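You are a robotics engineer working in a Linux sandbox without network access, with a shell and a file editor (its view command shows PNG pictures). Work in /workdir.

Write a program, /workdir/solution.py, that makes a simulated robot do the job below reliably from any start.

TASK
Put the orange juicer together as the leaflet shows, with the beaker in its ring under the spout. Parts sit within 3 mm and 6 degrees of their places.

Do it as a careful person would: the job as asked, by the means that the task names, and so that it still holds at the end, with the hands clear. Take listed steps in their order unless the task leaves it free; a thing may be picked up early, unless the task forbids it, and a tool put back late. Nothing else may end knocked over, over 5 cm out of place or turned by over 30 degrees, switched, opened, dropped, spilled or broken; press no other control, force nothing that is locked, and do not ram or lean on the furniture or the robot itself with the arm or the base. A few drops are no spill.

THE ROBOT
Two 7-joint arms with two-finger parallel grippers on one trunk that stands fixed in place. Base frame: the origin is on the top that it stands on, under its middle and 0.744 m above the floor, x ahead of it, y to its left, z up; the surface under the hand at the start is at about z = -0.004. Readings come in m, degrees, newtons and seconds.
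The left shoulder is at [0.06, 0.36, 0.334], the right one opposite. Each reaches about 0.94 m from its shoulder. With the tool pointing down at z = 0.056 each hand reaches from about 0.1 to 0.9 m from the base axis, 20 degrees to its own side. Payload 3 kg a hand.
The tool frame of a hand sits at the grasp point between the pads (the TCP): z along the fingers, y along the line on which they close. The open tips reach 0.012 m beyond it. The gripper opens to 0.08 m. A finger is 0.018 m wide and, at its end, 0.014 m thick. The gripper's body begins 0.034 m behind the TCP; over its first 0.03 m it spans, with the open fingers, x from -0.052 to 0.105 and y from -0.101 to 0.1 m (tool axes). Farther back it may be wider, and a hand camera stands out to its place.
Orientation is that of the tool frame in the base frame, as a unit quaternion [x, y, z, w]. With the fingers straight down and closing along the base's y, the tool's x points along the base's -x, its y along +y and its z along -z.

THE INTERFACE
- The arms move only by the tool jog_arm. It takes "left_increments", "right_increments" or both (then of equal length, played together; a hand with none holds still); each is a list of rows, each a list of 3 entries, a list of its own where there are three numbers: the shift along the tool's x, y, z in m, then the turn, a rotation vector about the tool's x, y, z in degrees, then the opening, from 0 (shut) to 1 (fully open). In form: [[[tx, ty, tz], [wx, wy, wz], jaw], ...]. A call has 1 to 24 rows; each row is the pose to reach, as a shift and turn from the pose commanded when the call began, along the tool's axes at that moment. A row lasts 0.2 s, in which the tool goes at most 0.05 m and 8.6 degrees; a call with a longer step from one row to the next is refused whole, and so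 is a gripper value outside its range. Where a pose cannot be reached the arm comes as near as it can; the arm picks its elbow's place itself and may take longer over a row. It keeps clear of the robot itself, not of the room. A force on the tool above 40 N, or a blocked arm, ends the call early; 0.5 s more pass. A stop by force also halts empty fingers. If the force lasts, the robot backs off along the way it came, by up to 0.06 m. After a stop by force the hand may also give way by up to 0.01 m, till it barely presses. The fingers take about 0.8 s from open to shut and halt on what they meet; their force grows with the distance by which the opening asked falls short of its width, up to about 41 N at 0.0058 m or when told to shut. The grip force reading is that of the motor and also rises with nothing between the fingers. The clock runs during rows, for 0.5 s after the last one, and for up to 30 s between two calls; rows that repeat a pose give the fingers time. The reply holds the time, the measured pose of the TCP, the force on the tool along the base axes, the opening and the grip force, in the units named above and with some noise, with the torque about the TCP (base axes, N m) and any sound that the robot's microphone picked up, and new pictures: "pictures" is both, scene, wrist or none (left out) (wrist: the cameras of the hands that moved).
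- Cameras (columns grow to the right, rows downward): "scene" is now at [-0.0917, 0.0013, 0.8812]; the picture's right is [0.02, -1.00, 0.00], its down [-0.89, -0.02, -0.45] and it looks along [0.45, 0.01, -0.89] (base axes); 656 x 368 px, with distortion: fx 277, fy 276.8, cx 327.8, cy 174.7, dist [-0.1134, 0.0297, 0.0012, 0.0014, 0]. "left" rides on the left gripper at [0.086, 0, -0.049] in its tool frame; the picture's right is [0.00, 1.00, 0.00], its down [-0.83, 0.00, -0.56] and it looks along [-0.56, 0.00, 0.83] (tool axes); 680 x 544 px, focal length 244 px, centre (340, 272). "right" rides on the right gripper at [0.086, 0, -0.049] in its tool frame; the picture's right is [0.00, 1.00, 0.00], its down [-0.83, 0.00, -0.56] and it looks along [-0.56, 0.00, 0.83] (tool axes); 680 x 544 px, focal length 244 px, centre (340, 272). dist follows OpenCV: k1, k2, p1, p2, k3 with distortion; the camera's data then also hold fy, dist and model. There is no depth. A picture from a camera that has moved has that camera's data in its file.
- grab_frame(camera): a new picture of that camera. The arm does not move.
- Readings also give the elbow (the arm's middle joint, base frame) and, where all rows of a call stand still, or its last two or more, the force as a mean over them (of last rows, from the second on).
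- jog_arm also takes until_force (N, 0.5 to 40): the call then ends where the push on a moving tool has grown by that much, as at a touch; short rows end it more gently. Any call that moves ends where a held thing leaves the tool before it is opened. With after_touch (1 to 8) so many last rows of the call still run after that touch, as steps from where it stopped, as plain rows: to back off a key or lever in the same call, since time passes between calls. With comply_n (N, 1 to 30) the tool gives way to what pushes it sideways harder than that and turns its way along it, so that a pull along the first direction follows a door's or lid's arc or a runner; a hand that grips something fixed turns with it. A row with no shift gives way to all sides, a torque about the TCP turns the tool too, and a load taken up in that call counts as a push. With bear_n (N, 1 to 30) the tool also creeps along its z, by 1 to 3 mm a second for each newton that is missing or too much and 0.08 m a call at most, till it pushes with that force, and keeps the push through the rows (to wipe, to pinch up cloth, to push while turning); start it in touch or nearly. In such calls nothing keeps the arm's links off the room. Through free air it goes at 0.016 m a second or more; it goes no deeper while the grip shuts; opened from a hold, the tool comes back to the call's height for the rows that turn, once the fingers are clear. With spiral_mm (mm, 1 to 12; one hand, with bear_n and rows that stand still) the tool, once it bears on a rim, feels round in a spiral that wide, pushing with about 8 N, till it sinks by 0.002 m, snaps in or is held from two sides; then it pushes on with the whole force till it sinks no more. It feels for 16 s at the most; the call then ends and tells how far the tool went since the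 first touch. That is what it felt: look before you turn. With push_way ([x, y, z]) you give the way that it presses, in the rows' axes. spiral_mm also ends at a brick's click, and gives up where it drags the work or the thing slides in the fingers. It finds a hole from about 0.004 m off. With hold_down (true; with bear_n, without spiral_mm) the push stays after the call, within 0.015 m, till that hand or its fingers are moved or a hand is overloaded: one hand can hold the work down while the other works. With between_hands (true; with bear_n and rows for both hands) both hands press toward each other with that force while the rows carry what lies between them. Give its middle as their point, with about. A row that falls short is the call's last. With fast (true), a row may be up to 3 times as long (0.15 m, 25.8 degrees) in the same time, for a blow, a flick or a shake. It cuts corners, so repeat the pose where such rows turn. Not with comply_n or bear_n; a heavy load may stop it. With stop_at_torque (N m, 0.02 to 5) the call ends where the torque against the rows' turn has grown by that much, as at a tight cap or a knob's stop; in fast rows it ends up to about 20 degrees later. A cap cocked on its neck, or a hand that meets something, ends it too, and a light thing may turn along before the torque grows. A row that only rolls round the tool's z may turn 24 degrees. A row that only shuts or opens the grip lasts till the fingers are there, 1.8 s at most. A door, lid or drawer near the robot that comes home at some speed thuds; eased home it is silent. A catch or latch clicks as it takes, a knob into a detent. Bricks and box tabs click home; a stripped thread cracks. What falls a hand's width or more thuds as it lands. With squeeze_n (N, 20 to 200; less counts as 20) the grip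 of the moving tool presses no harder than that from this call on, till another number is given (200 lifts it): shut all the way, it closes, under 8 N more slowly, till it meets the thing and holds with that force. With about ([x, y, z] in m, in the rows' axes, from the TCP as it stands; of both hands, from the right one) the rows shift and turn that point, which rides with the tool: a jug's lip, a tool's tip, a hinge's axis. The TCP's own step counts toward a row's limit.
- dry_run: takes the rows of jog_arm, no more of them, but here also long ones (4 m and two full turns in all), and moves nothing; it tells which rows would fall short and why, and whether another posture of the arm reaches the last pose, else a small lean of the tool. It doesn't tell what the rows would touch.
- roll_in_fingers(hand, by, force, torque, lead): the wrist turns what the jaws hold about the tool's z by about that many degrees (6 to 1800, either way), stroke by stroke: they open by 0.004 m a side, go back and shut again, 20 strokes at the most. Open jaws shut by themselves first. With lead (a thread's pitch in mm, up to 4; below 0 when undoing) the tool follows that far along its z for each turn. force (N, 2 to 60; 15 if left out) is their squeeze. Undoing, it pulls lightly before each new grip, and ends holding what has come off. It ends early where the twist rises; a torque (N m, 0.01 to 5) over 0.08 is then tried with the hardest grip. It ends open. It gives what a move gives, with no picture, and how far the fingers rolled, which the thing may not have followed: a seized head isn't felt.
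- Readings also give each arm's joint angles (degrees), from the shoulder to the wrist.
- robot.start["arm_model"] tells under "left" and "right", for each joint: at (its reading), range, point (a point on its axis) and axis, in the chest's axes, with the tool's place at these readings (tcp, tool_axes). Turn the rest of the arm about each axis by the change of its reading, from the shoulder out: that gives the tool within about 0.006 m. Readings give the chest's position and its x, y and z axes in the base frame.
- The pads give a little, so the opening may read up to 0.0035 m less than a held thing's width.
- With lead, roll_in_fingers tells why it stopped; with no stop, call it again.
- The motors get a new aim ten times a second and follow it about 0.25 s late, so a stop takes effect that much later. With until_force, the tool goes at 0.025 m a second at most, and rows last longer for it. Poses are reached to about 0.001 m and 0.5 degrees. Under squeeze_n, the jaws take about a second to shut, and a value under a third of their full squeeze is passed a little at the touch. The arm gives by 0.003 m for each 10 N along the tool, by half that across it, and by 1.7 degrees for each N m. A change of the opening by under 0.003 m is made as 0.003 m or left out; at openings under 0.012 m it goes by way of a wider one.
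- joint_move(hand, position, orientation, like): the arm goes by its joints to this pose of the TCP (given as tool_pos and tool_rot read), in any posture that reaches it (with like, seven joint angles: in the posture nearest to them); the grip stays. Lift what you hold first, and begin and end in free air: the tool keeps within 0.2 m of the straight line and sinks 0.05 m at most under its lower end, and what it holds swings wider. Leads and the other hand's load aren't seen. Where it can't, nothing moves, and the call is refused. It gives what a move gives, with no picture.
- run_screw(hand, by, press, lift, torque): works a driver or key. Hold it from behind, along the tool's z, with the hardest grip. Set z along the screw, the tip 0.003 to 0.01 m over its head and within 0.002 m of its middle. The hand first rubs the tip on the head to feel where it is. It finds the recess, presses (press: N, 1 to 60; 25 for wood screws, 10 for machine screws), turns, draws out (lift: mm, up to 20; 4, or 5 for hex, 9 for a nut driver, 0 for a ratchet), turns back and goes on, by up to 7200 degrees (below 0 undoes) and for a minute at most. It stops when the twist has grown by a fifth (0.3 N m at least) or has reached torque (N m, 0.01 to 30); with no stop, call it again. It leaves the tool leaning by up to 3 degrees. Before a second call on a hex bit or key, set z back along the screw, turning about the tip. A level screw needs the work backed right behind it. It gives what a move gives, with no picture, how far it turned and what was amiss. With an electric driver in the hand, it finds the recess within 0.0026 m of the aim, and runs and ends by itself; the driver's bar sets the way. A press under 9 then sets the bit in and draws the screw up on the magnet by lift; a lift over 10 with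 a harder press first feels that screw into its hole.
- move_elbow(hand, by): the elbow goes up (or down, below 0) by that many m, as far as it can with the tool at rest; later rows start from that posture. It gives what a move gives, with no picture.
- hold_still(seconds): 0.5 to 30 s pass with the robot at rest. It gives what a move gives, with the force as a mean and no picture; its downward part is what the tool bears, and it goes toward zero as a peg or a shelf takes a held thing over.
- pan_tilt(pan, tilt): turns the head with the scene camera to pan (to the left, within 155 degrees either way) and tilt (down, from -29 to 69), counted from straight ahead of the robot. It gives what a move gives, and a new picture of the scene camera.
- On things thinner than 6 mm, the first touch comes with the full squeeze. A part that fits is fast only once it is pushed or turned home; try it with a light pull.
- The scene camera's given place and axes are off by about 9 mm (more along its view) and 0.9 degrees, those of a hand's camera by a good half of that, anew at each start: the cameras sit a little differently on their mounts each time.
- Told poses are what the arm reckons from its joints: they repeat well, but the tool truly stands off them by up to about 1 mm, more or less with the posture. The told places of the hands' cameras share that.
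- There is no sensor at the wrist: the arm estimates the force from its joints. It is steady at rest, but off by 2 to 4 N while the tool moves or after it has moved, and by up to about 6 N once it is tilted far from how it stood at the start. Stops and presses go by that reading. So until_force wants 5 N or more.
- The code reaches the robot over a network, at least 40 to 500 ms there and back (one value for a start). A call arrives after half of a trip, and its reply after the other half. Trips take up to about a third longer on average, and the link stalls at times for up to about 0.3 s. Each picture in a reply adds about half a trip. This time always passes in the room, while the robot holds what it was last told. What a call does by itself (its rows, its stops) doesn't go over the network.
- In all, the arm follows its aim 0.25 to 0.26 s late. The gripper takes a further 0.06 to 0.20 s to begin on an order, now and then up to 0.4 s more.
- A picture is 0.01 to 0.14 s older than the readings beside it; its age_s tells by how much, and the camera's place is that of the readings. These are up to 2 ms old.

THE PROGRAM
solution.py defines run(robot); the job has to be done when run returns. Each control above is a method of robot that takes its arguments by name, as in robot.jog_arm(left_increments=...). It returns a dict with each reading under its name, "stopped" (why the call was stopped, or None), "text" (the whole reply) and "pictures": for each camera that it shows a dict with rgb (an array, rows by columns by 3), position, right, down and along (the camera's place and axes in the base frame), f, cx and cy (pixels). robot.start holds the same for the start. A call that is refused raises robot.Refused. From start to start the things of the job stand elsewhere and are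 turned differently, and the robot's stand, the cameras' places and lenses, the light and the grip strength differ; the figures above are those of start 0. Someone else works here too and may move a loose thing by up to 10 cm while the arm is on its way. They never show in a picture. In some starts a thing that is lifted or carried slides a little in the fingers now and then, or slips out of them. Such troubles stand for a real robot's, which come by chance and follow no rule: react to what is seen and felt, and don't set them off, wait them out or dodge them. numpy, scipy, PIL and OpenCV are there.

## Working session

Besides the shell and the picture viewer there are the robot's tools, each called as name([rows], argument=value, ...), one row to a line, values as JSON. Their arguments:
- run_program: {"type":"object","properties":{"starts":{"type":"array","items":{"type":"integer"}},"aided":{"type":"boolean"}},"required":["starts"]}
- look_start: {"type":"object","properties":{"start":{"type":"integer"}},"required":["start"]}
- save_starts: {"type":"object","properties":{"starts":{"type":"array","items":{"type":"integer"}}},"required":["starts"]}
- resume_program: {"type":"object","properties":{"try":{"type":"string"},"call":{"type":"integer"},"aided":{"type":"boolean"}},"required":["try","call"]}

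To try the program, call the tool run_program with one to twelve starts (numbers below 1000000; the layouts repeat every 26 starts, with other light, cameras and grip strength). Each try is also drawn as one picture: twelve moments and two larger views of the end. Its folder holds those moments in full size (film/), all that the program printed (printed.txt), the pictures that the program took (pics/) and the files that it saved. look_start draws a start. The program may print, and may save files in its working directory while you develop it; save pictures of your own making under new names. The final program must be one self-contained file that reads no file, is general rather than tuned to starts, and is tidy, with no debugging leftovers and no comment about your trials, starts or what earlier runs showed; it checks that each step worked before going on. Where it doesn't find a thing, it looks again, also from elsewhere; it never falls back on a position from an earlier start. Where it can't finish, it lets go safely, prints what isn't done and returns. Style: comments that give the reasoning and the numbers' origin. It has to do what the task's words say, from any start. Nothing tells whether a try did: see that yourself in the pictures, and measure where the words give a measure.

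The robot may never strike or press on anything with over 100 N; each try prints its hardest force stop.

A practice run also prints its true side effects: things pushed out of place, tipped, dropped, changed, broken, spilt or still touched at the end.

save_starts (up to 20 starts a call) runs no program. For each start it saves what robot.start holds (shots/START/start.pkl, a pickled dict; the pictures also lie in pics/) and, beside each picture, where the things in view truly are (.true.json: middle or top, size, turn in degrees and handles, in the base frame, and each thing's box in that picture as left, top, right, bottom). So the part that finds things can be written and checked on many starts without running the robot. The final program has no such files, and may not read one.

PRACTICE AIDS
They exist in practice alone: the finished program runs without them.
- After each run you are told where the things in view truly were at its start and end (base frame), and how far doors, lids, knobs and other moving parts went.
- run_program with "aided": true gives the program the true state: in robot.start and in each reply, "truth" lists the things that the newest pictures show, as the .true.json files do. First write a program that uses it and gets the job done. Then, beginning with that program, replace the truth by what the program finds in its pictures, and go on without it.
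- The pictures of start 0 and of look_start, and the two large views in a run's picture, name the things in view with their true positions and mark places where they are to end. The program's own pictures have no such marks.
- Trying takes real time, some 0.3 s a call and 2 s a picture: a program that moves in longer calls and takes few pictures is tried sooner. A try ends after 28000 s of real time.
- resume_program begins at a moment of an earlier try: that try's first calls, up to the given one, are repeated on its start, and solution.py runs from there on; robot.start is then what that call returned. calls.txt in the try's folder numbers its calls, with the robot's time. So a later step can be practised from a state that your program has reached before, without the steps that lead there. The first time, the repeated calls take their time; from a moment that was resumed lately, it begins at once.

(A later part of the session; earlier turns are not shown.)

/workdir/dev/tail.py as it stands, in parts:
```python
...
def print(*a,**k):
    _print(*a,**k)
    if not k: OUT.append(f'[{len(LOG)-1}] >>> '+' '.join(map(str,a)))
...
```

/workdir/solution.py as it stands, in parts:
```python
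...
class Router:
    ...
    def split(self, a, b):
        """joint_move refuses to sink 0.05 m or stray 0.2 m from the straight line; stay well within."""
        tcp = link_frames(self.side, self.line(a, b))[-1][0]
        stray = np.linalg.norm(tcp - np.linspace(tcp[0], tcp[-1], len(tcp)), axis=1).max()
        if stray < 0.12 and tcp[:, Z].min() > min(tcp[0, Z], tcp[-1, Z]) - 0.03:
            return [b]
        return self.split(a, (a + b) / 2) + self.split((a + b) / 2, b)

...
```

run_program(starts=[1053,1054,1055,1056,1057,1058,1059,1060,1061,1062,1063,1064])

```text
start 1053: the program ran to its end; ended at 524 s after 335 calls; force stops 0; side effects: none; picture: runs/044_start1053/film.png
truly, at the start (base frame, m): juicer base middle [0.509, -0.035, 0.052], turned -101.0 degrees; juice beaker middle [0.296, -0.018, 0.032], turned -109.0 degrees; drive spindle middle [0.246, 0.14, 0.034], turned -125.0 degrees; juicer bowl middle [0.265, 0.323, 0.017], turned -111.0 degrees; pulp strainer middle [0.228, -0.305, 0.002], turned -162.0 degrees; lemon cone middle [0.386, 0.139, 0.016], turned -20.0 degrees; orange cone middle [0.118, -0.058, 0.021], turned -60.0 degrees; dust cover middle [0.593, -0.247, 0.038], turned 140.0 degrees; leaflet middle [0.564, 0.322, 0.127], turned -90.0 degrees
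truly, at the end (base frame, m): juicer base middle [0.509, -0.035, 0.052], turned -101.0 degrees; juice beaker middle [0.441, -0.022, 0.042], turned -74.0 degrees; juicer bowl middle [0.533, -0.04, 0.117], turned -101.0 degrees; pulp strainer middle [0.549, -0.043, 0.124], turned -52.0 degrees; orange cone middle [0.549, -0.043, 0.162], turned 92.0 degrees; dust cover middle [0.549, -0.042, 0.176], turned 127.0 degrees
The beaker is in its place.
The spindle is in its place.
The bowl is in its place.
The strainer is in its place.
The lemon cone is in its place.
The orange cone is in its place.
The cover is in its place.
The juicer is put together.

start 1054: the program ran to its end; ended at 504 s after 341 calls; force stops 0; side effects: none; picture: runs/044_start1054/film.png
truly, at the start (base frame, m): juicer base middle [0.383, 0.221, 0.05], turned 175.0 degrees; juice beaker middle [0.299, -0.02, 0.03], turned 120.0 degrees; drive spindle middle [0.256, 0.176, 0.032], turned -99.0 degrees; juicer bowl middle [0.319, 0.493, 0.015], turned -12.0 degrees; pulp strainer middle [0.247, -0.301, 0.0], turned -84.0 degrees; lemon cone middle [0.154, 0.221, 0.014], turned -17.0 degrees; orange cone middle [0.443, -0.097, 0.019], turned -179.0 degrees; dust cover middle [0.509, -0.265, 0.036], turned -119.0 degrees; leaflet middle [0.612, 0.298, 0.125], turned -93.0 degrees; spindle holder middle [0.256, 0.176, 0.004], turned -99.0 degrees
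truly, at the end (base frame, m): juicer base middle [0.383, 0.221, 0.05], turned 175.0 degrees; juice beaker middle [0.39, 0.29, 0.04], turned 178.0 degrees; drive spindle middle [0.379, 0.181, 0.127], turned -128.0 degrees; juicer bowl middle [0.382, 0.197, 0.115], turned 175.0 degrees; pulp strainer middle [0.38, 0.182, 0.122], turned -31.0 degrees; lemon cone middle [0.38, 0.181, 0.152], turned 171.0 degrees; orange cone middle [0.381, 0.182, 0.16], turned -156.0 degrees; dust cover middle [0.381, 0.183, 0.174], turned -75.0 degrees
The beaker is in its place.
The spindle is in its place.
The bowl is in its place.
Trying again: the strainer slipped out of the fingers.
The strainer is in its place.
The lemon cone is in its place.
The orange cone is in its place.
The cover is in its place.
The juicer is put together.

start 1055: the program ran to its end; ended at 565 s after 371 calls; force stops 0; side effects: none; picture: runs/044_start1055/film.png
truly, at the start (base frame, m): juicer base middle [0.338, 0.073, 0.049], turned 93.0 degrees; juice beaker middle [0.101, -0.073, 0.028], turned 50.0 degrees; drive spindle middle [0.152, 0.106, 0.031], turned -89.0 degrees; juicer bowl middle [0.331, 0.406, 0.013], turned 39.0 degrees; pulp strainer middle [0.142, -0.224, -0.001], turned 96.0 degrees; lemon cone middle [0.421, 0.212, 0.012], turned 144.0 degrees; orange cone middle [0.213, -0.097, 0.018], turned -129.0 degrees; dust cover middle [0.456, -0.224, 0.035], turned 23.0 degrees; leaflet middle [0.615, 0.305, 0.123], turned -96.0 degrees
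truly, at the end (base frame, m): juicer base middle [0.365, -0.003, 0.049], turned 99.0 degrees; juice beaker middle [0.434, 0.007, 0.038], turned 75.0 degrees; juicer bowl middle [0.342, -0.007, 0.113], turned 98.0 degrees; pulp strainer middle [0.326, -0.01, 0.121], turned 80.0 degrees; orange cone middle [0.326, -0.01, 0.159], turned 64.0 degrees; dust cover middle [0.326, -0.009, 0.173], turned 177.0 degrees
The beaker is in its place.
The spindle is in its place.
The bowl is in its place.
The strainer is in its place.
The lemon cone is in its place.
The orange cone is in its place.
The cover is in its place.
The juicer is put together.

start 1056: the program ran to its end; ended at 586 s after 358 calls; force stops 0; side effects: none; picture: runs/044_start1056/film.png
truly, at the start (base frame, m): juicer base middle [0.3, 0.039, 0.052], turned 94.0 degrees; juice beaker middle [0.437, -0.127, 0.031], turned -109.0 degrees; drive spindle middle [0.253, 0.166, 0.034], turned -79.0 degrees; juicer bowl middle [0.277, 0.353, 0.016], turned -168.0 degrees; pulp strainer middle [0.165, -0.16, 0.002], turned 8.0 degrees; lemon cone middle [0.36, 0.204, 0.015], turned 3.0 degrees; orange cone middle [0.334, -0.124, 0.021], turned 59.0 degrees; dust cover middle [0.417, -0.405, 0.038], turned 28.0 degrees; leaflet middle [0.551, 0.298, 0.126], turned -90.0 degrees; spindle holder middle [0.253, 0.166, 0.006], turned -79.0 degrees
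truly, at the end (base frame, m): juicer base middle [0.3, 0.039, 0.052], turned 94.0 degrees; juice beaker middle [0.37, 0.044, 0.041], turned -88.0 degrees; juicer bowl middle [0.275, 0.037, 0.116], turned 93.0 degrees; pulp strainer middle [0.26, 0.036, 0.124], turned 27.0 degrees; orange cone middle [0.26, 0.036, 0.162], turned -71.0 degrees; dust cover middle [0.26, 0.037, 0.176], turned 170.0 degrees
The beaker is in its place.
The spindle is in its place.
Trying again: the bowl is not plainly seen where it was.
Trying again: the bowl is not plainly seen in its seat.
The bowl is in its place.
The strainer is in its place.
The lemon cone is in its place.
The orange cone is in its place.
The cover is in its place.
The juicer is put together.

start 1057: the program ran to its end; ended at 565 s after 336 calls; force stops 0; side effects: none; picture: runs/044_start1057/film.png
truly, at the start (base frame, m): juicer base middle [0.39, -0.01, 0.053], turned -92.0 degrees; juice beaker middle [0.163, 0.045, 0.033], turned -131.0 degrees; drive spindle middle [0.2, 0.17, 0.035], turned -86.0 degrees; juicer bowl middle [0.412, 0.293, 0.018], turned -2.0 degrees; pulp strainer middle [0.19, -0.19, 0.003], turned -43.0 degrees; lemon cone middle [0.18, 0.254, 0.017], turned -15.0 degrees; orange cone middle [0.417, 0.141, 0.022], turned 145.0 degrees; dust cover middle [0.489, -0.204, 0.039], turned 83.0 degrees; leaflet middle [0.613, 0.29, 0.128], turned -92.0 degrees
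truly, at the end (base frame, m): juicer base middle [0.39, -0.01, 0.053], turned -92.0 degrees; juice beaker middle [0.322, -0.007, 0.043], turned 13.0 degrees; juicer bowl middle [0.416, -0.011, 0.118], turned -93.0 degrees; pulp strainer middle [0.431, -0.012, 0.125], turned 18.0 degrees; orange cone middle [0.432, -0.012, 0.163], turned -113.0 degrees; dust cover middle [0.432, -0.011, 0.177], turned 72.0 degrees
The beaker is in its place.
The spindle is in its place.
The bowl is in its place.
The strainer is in its place.
The lemon cone is in its place.
Trying again: the orange cone slipped out of the fingers.
The orange cone is in its place.
The cover is in its place.
The juicer is put together.

start 1058: the program ran to its end; ended at 1340 s after 720 calls; force stops 0; side effects: none; picture: runs/044_start1058/film.png
truly, at the start (base frame, m): juicer base middle [0.267, 0.121, 0.053], turned 82.0 degrees; juice beaker middle [0.443, -0.043, 0.033], turned -143.0 degrees; drive spindle middle [0.249, 0.277, 0.035], turned -105.0 degrees; juicer bowl middle [0.38, 0.521, 0.018], turned 116.0 degrees; pulp strainer middle [0.189, -0.141, 0.003], turned 11.0 degrees; lemon cone middle [0.464, 0.168, 0.017], turned -174.0 degrees; orange cone middle [0.529, 0.081, 0.022], turned -96.0 degrees; dust cover middle [0.498, -0.252, 0.039], turned 62.0 degrees; leaflet middle [0.638, 0.416, 0.128], turned -91.0 degrees
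truly, at the end (base frame, m): juicer base middle [0.265, 0.126, 0.053], turned 86.0 degrees; juice beaker middle [0.334, 0.121, 0.043], turned 42.0 degrees; drive spindle middle [0.225, 0.129, 0.13], turned 85.0 degrees; juicer bowl middle [0.24, 0.128, 0.118], turned 86.0 degrees; pulp strainer middle [0.225, 0.129, 0.125], turned -1.0 degrees; orange cone middle [0.225, 0.129, 0.163], turned -69.0 degrees; dust cover middle [0.225, 0.129, 0.177], turned 91.0 degrees
Trying again: the beaker slipped out of the fingers.
The beaker is in its place.
The spindle stays 0.012 m over its seat.
The spindle stays 0.014 m over its seat.
The spindle stays 0.014 m over its seat.
Trying again: the spindle does not go in.
Trying again: the spindle slipped out of the fingers.
The spindle is in its place.
The bowl is in its place.
The strainer is in its place.
The lemon cone is in its place.
The orange cone is in its place.
Trying again: the cover slipped out of the fingers.
The cover is in its place.
The juicer is put together.

start 1059: the program ran to its end; ended at 524 s after 323 calls; force stops 0; side effects: none; picture: runs/044_start1059/film.png
truly, at the start (base frame, m): juicer base middle [0.368, 0.148, 0.057], turned 81.0 degrees; juice beaker middle [0.343, 0.006, 0.037], turned -167.0 degrees; drive spindle middle [0.35, 0.27, 0.039], turned -97.0 degrees; juicer bowl middle [0.303, 0.443, 0.022], turned 73.0 degrees; pulp strainer middle [0.053, -0.148, 0.007], turned -88.0 degrees; lemon cone middle [0.185, 0.031, 0.021], turned 69.0 degrees; orange cone middle [0.201, 0.282, 0.026], turned -128.0 degrees; dust cover middle [0.364, -0.205, 0.043], turned -139.0 degrees; leaflet middle [0.573, 0.454, 0.132], turned -106.0 degrees; spindle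 holder middle [0.35, 0.27, 0.011], turned -97.0 degrees
truly, at the end (base frame, m): juicer base middle [0.368, 0.148, 0.057], turned 81.0 degrees; juice beaker middle [0.437, 0.137, 0.047], turned 56.0 degrees; juicer bowl middle [0.345, 0.151, 0.122], turned 81.0 degrees; pulp strainer middle [0.329, 0.154, 0.129], turned -167.0 degrees; orange cone middle [0.329, 0.155, 0.167], turned -147.0 degrees; dust cover middle [0.331, 0.153, 0.181], turned 103.0 degrees
The beaker is in its place.
The spindle is in its place.
The bowl is in its place.
The strainer is in its place.
The lemon cone is in its place.
The orange cone is in its place.
The cover is in its place.
The juicer is put together.

start 1060: the program ran to its end; ended at 554 s after 337 calls; force stops 0; side effects: none; picture: runs/044_start1060/film.png
truly, at the start (base frame, m): juicer base middle [0.307, 0.092, 0.051], turned 88.0 degrees; juice beaker middle [0.392, 0.287, 0.03], turned 111.0 degrees; drive spindle middle [0.263, 0.218, 0.033], turned -94.0 degrees; juicer bowl middle [0.356, 0.439, 0.015], turned 75.0 degrees; pulp strainer middle [0.148, -0.187, 0.001], turned -42.0 degrees; lemon cone middle [0.172, 0.234, 0.014], turned 17.0 degrees; orange cone middle [0.251, -0.045, 0.02], turned -82.0 degrees; dust cover middle [0.416, -0.271, 0.037], turned -70.0 degrees; leaflet middle [0.59, 0.38, 0.125], turned -94.0 degrees; spindle holder middle [0.263, 0.218, 0.005], turned -94.0 degrees
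truly, at the end (base frame, m): juicer base middle [0.307, 0.092, 0.051], turned 88.0 degrees; juice beaker middle [0.377, 0.09, 0.04], turned 97.0 degrees; drive spindle middle [0.267, 0.093, 0.128], turned -152.0 degrees; juicer bowl middle [0.282, 0.092, 0.115], turned 88.0 degrees; pulp strainer middle [0.267, 0.093, 0.123], turned -80.0 degrees; orange cone middle [0.267, 0.094, 0.161], turned -29.0 degrees; dust cover middle [0.267, 0.092, 0.175], turned -97.0 degrees
The beaker is in its place.
The spindle is in its place.
The bowl is in its place.
The strainer is in its place.
The lemon cone is in its place.
The orange cone is in its place.
The cover is in its place.
The juicer is put together.

start 1061: the program ran to its end; ended at 660 s after 369 calls; force stops 0; side effects: none; picture: runs/044_start1061/film.png
truly, at the start (base frame, m): juicer base middle [0.227, 0.063, 0.058], turned 84.0 degrees; juice beaker middle [0.244, -0.123, 0.037], turned -15.0 degrees; drive spindle middle [0.263, 0.241, 0.04], turned -91.0 degrees; juicer bowl middle [0.272, 0.395, 0.022], turned -164.0 degrees; pulp strainer middle [0.092, -0.186, 0.008], turned 129.0 degrees; lemon cone middle [0.346, 0.207, 0.021], turned 109.0 degrees; orange cone middle [0.468, 0.027, 0.027], turned -48.0 degrees; dust cover middle [0.409, -0.276, 0.044], turned 23.0 degrees; leaflet middle [0.528, 0.303, 0.133], turned -98.0 degrees; spindle holder middle [0.263, 0.241, 0.012], turned -91.0 degrees
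truly, at the end (base frame, m): juicer base middle [0.227, 0.063, 0.058], turned 84.0 degrees; juice beaker middle [0.296, 0.055, 0.047], turned -130.0 degrees; drive spindle middle [0.188, 0.067, 0.135], turned 19.0 degrees; juicer bowl middle [0.202, 0.066, 0.122], turned 83.0 degrees; pulp strainer middle [0.188, 0.068, 0.13], turned -33.0 degrees; lemon cone middle [0.187, 0.068, 0.159], turned -101.0 degrees; orange cone middle [0.187, 0.068, 0.168], turned 68.0 degrees; dust cover middle [0.187, 0.068, 0.182], turned -7.0 degrees; cooling block middle [0.061, -0.73, 0.01], turned -96.0 degrees; drip grid middle [0.049, -0.855, 0.01], turned -96.0 degrees
The beaker is in its place.
The spindle is in its place.
Trying again: the bowl is not plainly seen in its seat.
The bowl is in its place.
The strainer is in its place.
The lemon cone is in its place.
The orange cone is in its place.
The cover is in its place.
The juicer is put together.

start 1062: the program ran to its end; ended at 468 s after 303 calls; force stops 0; side effects: none; picture: runs/044_start1062/film.png
truly, at the start (base frame, m): juicer base middle [0.309, 0.003, 0.057], turned -92.0 degrees; juice beaker middle [0.083, 0.073, 0.036], turned -4.0 degrees; drive spindle middle [0.215, 0.16, 0.039], turned -113.0 degrees; juicer bowl middle [0.24, 0.41, 0.021], turned 9.0 degrees; pulp strainer middle [0.26, -0.313, 0.007], turned 5.0 degrees; lemon cone middle [0.371, 0.18, 0.02], turned -54.0 degrees; orange cone middle [0.19, -0.171, 0.026], turned -49.0 degrees; dust cover middle [0.573, -0.276, 0.043], turned -132.0 degrees; leaflet middle [0.58, 0.305, 0.131], turned -86.0 degrees
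truly, at the end (base frame, m): juicer base middle [0.309, 0.003, 0.057], turned -92.0 degrees; juice beaker middle [0.24, 0.006, 0.046], turned 157.0 degrees; juicer bowl middle [0.334, 0.001, 0.121], turned -92.0 degrees; pulp strainer middle [0.349, 0.001, 0.129], turned 34.0 degrees; orange cone middle [0.35, 0.0, 0.167], turned -8.0 degrees; dust cover middle [0.349, 0.001, 0.181], turned -132.0 degrees
The beaker is in its place.
The spindle is in its place.
The bowl is in its place.
The strainer is in its place.
The lemon cone is in its place.
The orange cone is in its place.
The cover is in its place.
The juicer is put together.

start 1063: the program ran to its end; ended at 549 s after 347 calls; force stops 0; side effects: none; picture: runs/044_start1063/film.png
truly, at the start (base frame, m): juicer base middle [0.482, -0.134, 0.053], turned -3.0 degrees; juice beaker middle [0.353, -0.252, 0.032], turned -100.0 degrees; drive spindle middle [0.283, 0.147, 0.035], turned -91.0 degrees; juicer bowl middle [0.287, -0.087, 0.017], turned 58.0 degrees; pulp strainer middle [0.269, -0.393, 0.003], turned 131.0 degrees; lemon cone middle [0.072, 0.175, 0.016], turned -46.0 degrees; orange cone middle [0.369, 0.063, 0.022], turned 4.0 degrees; dust cover middle [0.507, -0.341, 0.039], turned 6.0 degrees; leaflet middle [0.564, 0.273, 0.127], turned -103.0 degrees; spindle holder middle [0.283, 0.147, 0.007], turned -91.0 degrees
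truly, at the end (base frame, m): juicer base middle [0.482, -0.134, 0.053], turned -3.0 degrees; juice beaker middle [0.479, -0.203, 0.042], turned 68.0 degrees; juicer bowl middle [0.484, -0.109, 0.117], turned -3.0 degrees; pulp strainer middle [0.485, -0.094, 0.125], turned -76.0 degrees; orange cone middle [0.485, -0.093, 0.163], turned -39.0 degrees; dust cover middle [0.486, -0.093, 0.177], turned 82.0 degrees
The beaker is in its place.
The spindle is in its place.
The bowl is in its place.
The strainer is in its place.
The lemon cone is in its place.
Trying again: the orange cone slipped out of the fingers.
The orange cone is in its place.
The cover is in its place.
The juicer is put together.

start 1064: the program ran to its end; ended at 693 s after 395 calls; force stops 0; side effects: none; picture: runs/044_start1064/film.png
truly, at the start (base frame, m): juicer base middle [0.339, -0.016, 0.053], turned -91.0 degrees; juice beaker middle [0.463, -0.17, 0.032], turned 78.0 degrees; drive spindle middle [0.239, 0.133, 0.035], turned -86.0 degrees; juicer bowl middle [0.368, 0.366, 0.017], turned -164.0 degrees; pulp strainer middle [0.235, -0.205, 0.003], turned -175.0 degrees; lemon cone middle [0.137, 0.251, 0.016], turned -12.0 degrees; orange cone middle [0.404, 0.122, 0.022], turned -177.0 degrees; dust cover middle [0.501, -0.327, 0.039], turned 55.0 degrees; leaflet middle [0.601, 0.206, 0.127], turned -92.0 degrees
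truly, at the end (base frame, m): juicer base middle [0.339, -0.016, 0.053], turned -91.0 degrees; juice beaker middle [0.27, -0.014, 0.042], turned -84.0 degrees; juicer bowl middle [0.364, -0.018, 0.117], turned -91.0 degrees; pulp strainer middle [0.379, -0.018, 0.125], turned -113.0 degrees; orange cone middle [0.38, -0.018, 0.163], turned -117.0 degrees; dust cover middle [0.379, -0.018, 0.177], turned 45.0 degrees
The beaker is in its place.
The spindle is in its place.
Trying again: the bowl slipped out of the fingers.
Trying again: the bowl is not plainly seen where it was.
Trying again: the bowl is not plainly seen in its seat.
The bowl is in its place.
The strainer is in its place.
The lemon cone is in its place.
The orange cone is in its place.
The cover is in its place.
The juicer is put together.
```

```bash
cd /workdir/dev; cat > n10.py <<'E'
import numpy as np
# start: base x y z turn | beaker | bowl (with turn) | strainer | orange | cover, mm, from the "truly, at the end" lines
D='''1040 372 24 54 88 442 21 44 348 24 119 88 332 25 126 332 25 164 333 26 178
1041 534 61 51 92 603 64 40 510 61 115 93 494 59 123 495 60 161 495 60 175
1042 328 91 49 -84 259 85 38 353 94 113 -85 368 95 121 370 96 159 369 96 173
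1043 346 163 56 -109 282 187 46 371 155 121 -110 385 150 128 386 151 166 385 150 180
1044 399 16 56 13 416 -52 46 394 41 121 13 390 55 128 390 56 166 391 56 180
1045 426 55 52 175 433 123 42 425 30 117 175 423 15 124 424 14 162 424 14 176
1046 330 75 56 55 386 37 45 309 89 120 55 297 99 128 296 100 166 297 99 180
1047 339 55 49 -124 282 94 39 360 42 114 -124 373 32 121 374 32 159 373 33 173
1048 505 -8 50 89 575 -9 40 481 -7 115 89 466 -7 122 465 -6 160 466 -7 174
1049 203 174 50 -91 135 176 40 228 174 115 -91 244 174 122 245 175 160 244 174 174
1050 353 9 58 -78 286 -5 47 378 14 122 -78 393 17 130 394 18 168 392 18 182
1052 379 -18 57 169 391 50 47 374 -42 122 169 371 -57 129 370 -57 167 372 -56 181
1053 509 -35 52 -101 441 -22 42 533 -40 117 -101 549 -43 124 549 -43 162 549 -42 176
1054 383 221 50 175 390 290 40 382 197 115 175 380 182 122 381 182 160 381 183 174
1055 365 -3 49 99 434 7 38 342 -7 113 98 326 -10 121 326 -10 159 326 -9 173
1056 300 39 52 94 370 44 41 275 37 116 93 260 36 124 260 36 162 260 37 176
1057 390 -10 53 -92 322 -7 43 416 -11 118 -93 431 -12 125 432 -12 163 432 -11 177
1058 265 126 53 86 334 121 43 240 128 118 86 225 129 125 225 129 163 225 129 177
1059 368 148 57 81 437 137 47 345 151 122 81 329 154 129 329 155 167 331 153 181
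1060 307 92 51 88 377 90 40 282 92 115 88 267 93 123 267 94 161 267 92 175
1061 227 63 58 84 296 55 47 202 66 122 83 188 68 130 187 68 168 187 68 182
1062 309 3 57 -92 240 6 46 334 1 121 -92 349 1 129 350 0 167 349 1 181
1063 482 -134 53 -3 479 -203 42 484 -109 117 -3 485 -94 125 485 -93 163 486 -93 177
1064 339 -16 53 -91 270 -14 42 364 -18 117 -91 379 -18 125 380 -18 163 379 -18 177'''
E=[]
for l in D.split('\n'):
    v=np.array(l.split(),float); b=v[1:4]; a=np.radians(v[4]); y=np.array([-np.sin(a),np.cos(a),0]); z=np.array([0,0,1])
    E.append([np.linalg.norm(p-b-d*y-h*z) for p,d,h in ((v[5:8],-69,-10.4),(v[8:11],24.5,64.6),(v[12:15],40,72),(v[15:18],40,110),(v[18:21],40,124))]+[abs(v[11]-v[4])])
print('worst miss: beaker, bowl, strainer, orange cone, cover (mm), bowl turn (deg):',np.max(E,0).round(1))
E
python3 n10.py; cat ../runs/04[34]_*/printed.txt | grep -c "slipped"; grep -l slipped ../runs/04[34]_*/printed.txt | wc -l; cat ../runs/04[34]_*/printed.txt | grep "Trying" | grep -v slipped | sort | uniq -c; md5sum ../solution.py ../runs/044_start1064/solution.py
```

```text
worst miss: beaker, bowl, strainer, orange cone, cover (mm), bowl turn (deg): [2.  1.9 1.3 2.6 2.8 1. ]
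25
12
      3 Trying again: the bowl is not plainly seen in its seat.
      2 Trying again: the bowl is not plainly seen where it was.
      1 Trying again: the orange cone is not plainly seen in its seat.
      1 Trying again: the right hand can't get to the spindle.
      1 Trying again: the spindle does not go in.
f134611a0e9f093c4923ab75019521bd  ../solution.py
f134611a0e9f093c4923ab75019521bd  ../runs/044_start1064/solution.py
```

View /workdir/runs/044_start1055/film.png

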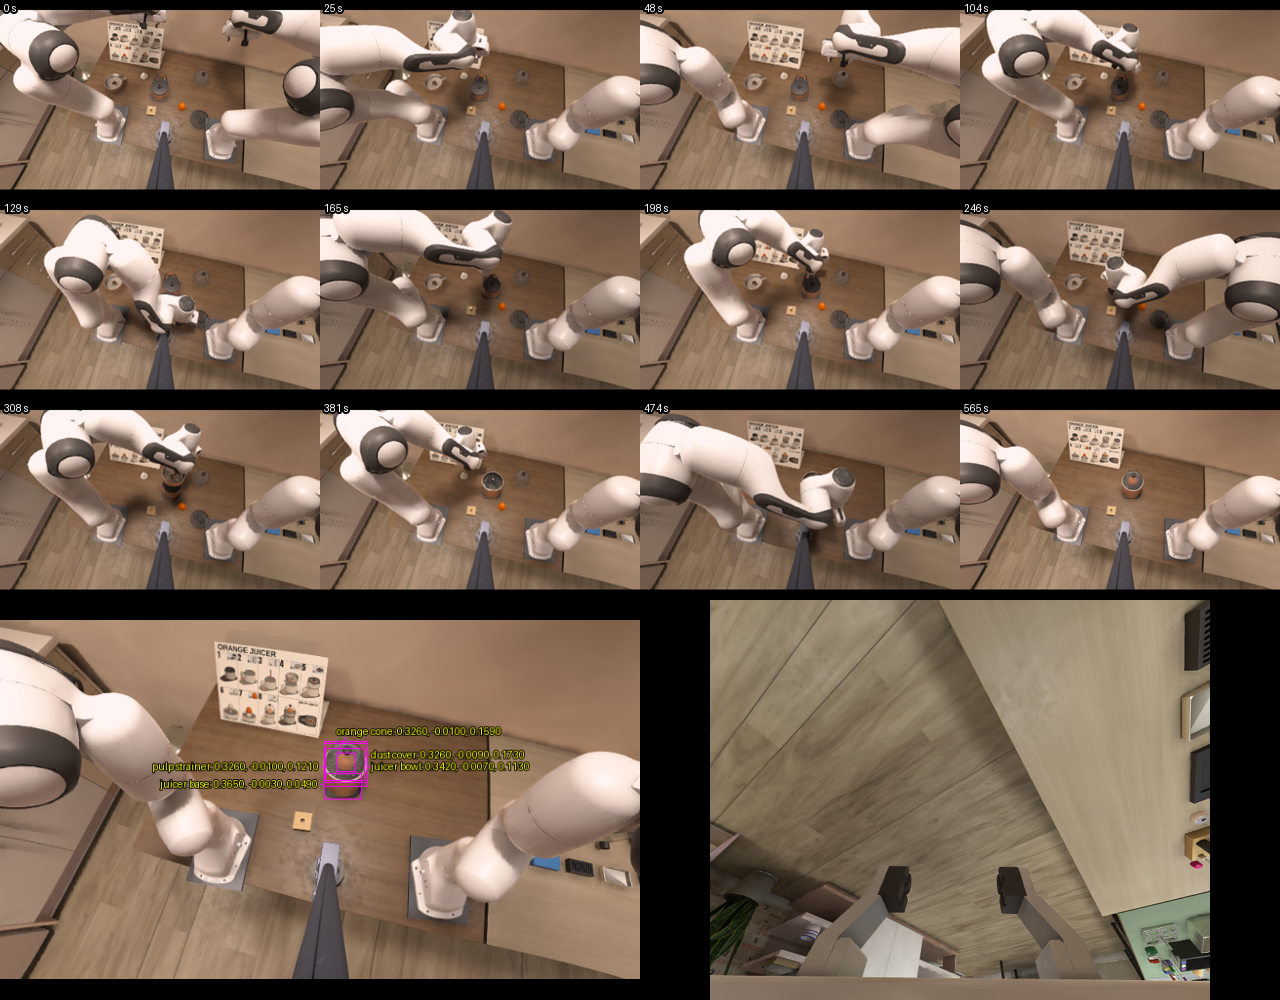

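View /workdir/runs/044_start1058/film.png

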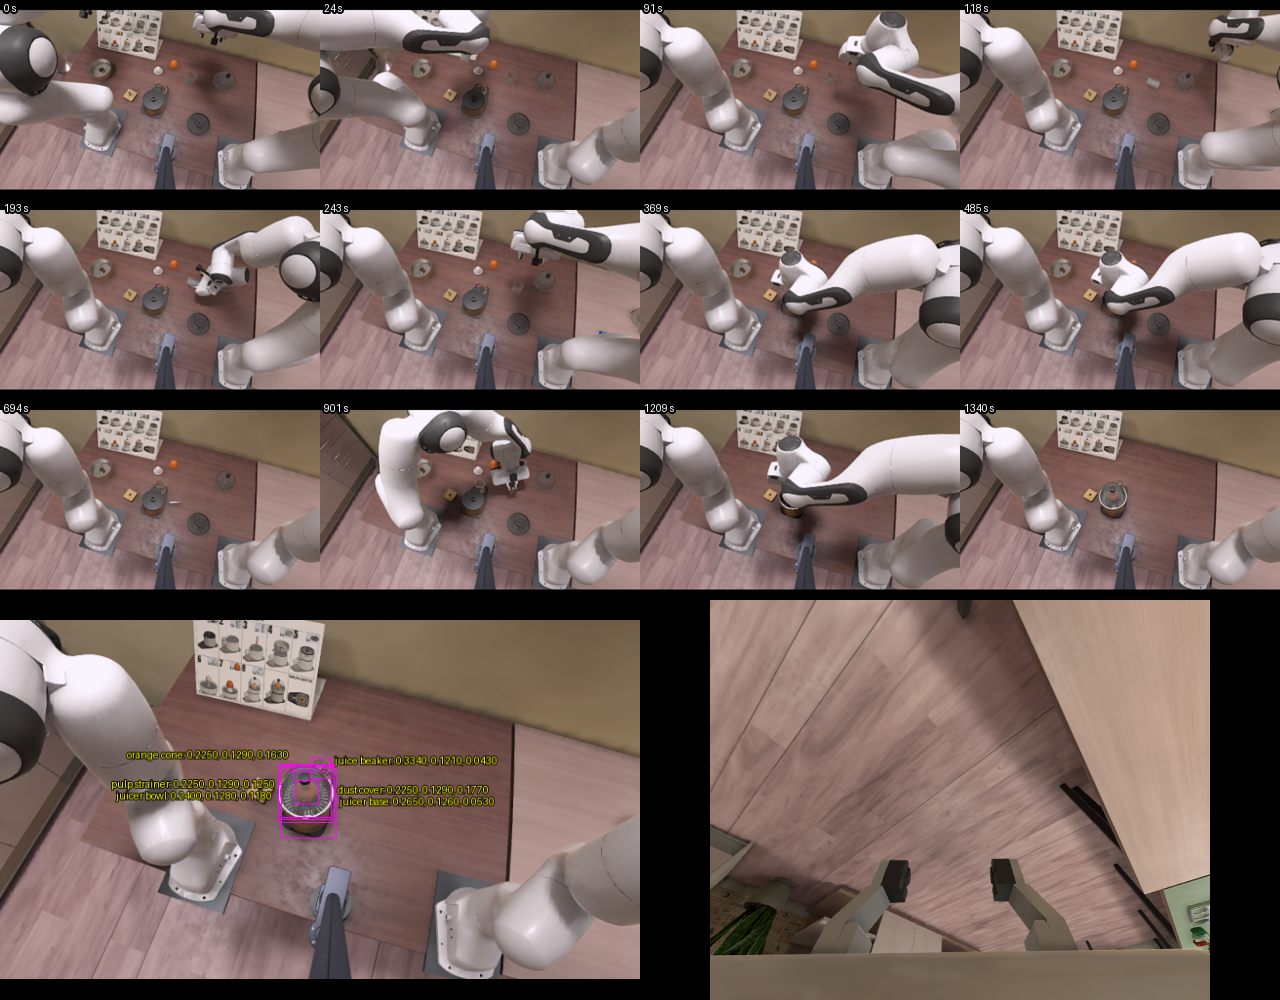

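```bash
cd /workdir && md5sum solution.py && wc -l solution.py && python3 -c "import ast;ast.parse(open('solution.py').read());print('parses')" && grep -nE "open\(|imwrite|pickle|np\.(load|save)|truth|\.json|os\.|start [0-9]|TODO|debug" solution.py | head -20; sed -n 1,40p solution.py
```

```text
f134611a0e9f093c4923ab75019521bd  solution.py
2264 solution.py
parses
"""Put the orange juicer together as its leaflet shows, with the beaker in its ring under the spout.

Both hands first look the table over. Edge models of all things are fitted to these pictures, which
also calibrates the hands' cameras and gives the table's height. Then, in the leaflet's order, each
part is taken by the hand that has the most room, steered to its seat by fresh pictures, and lowered
by feel. It counts as fitted once it has gone down to its seat's height and is seen there after the
hand has let go. A part that has been moved, has slipped or does not go in is looked for afresh,
stood up if it has fallen over, and taken again.

Sizes of things and of the robot are built in; every place on the table is measured in the run itself.
"""
from contextlib import suppress
from copy import copy
from dataclasses import dataclass, field, replace
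from itertools import product

import cv2
import numpy as np
from scipy.spatial import ConvexHull
from scipy.spatial.transform import Rotation


class Trouble(Exception):
    """A step did not work; the message says what was seen or felt."""


class Slip(Trouble):
    """A part has left the hand."""


class Stuck(Exception):
    """The job can't go on, and trying again would not help."""


# ---------------------------------------------------------------------------
# Poses: 4 x 4 matrices, lengths in metres, angles in degrees
# ---------------------------------------------------------------------------
X, Y, Z = 0, 1, 2
UP = np.array([0.0, 0.0, 1.0])
FINGERS_DOWN = np.diag([-1.0, 1.0, -1.0])
```

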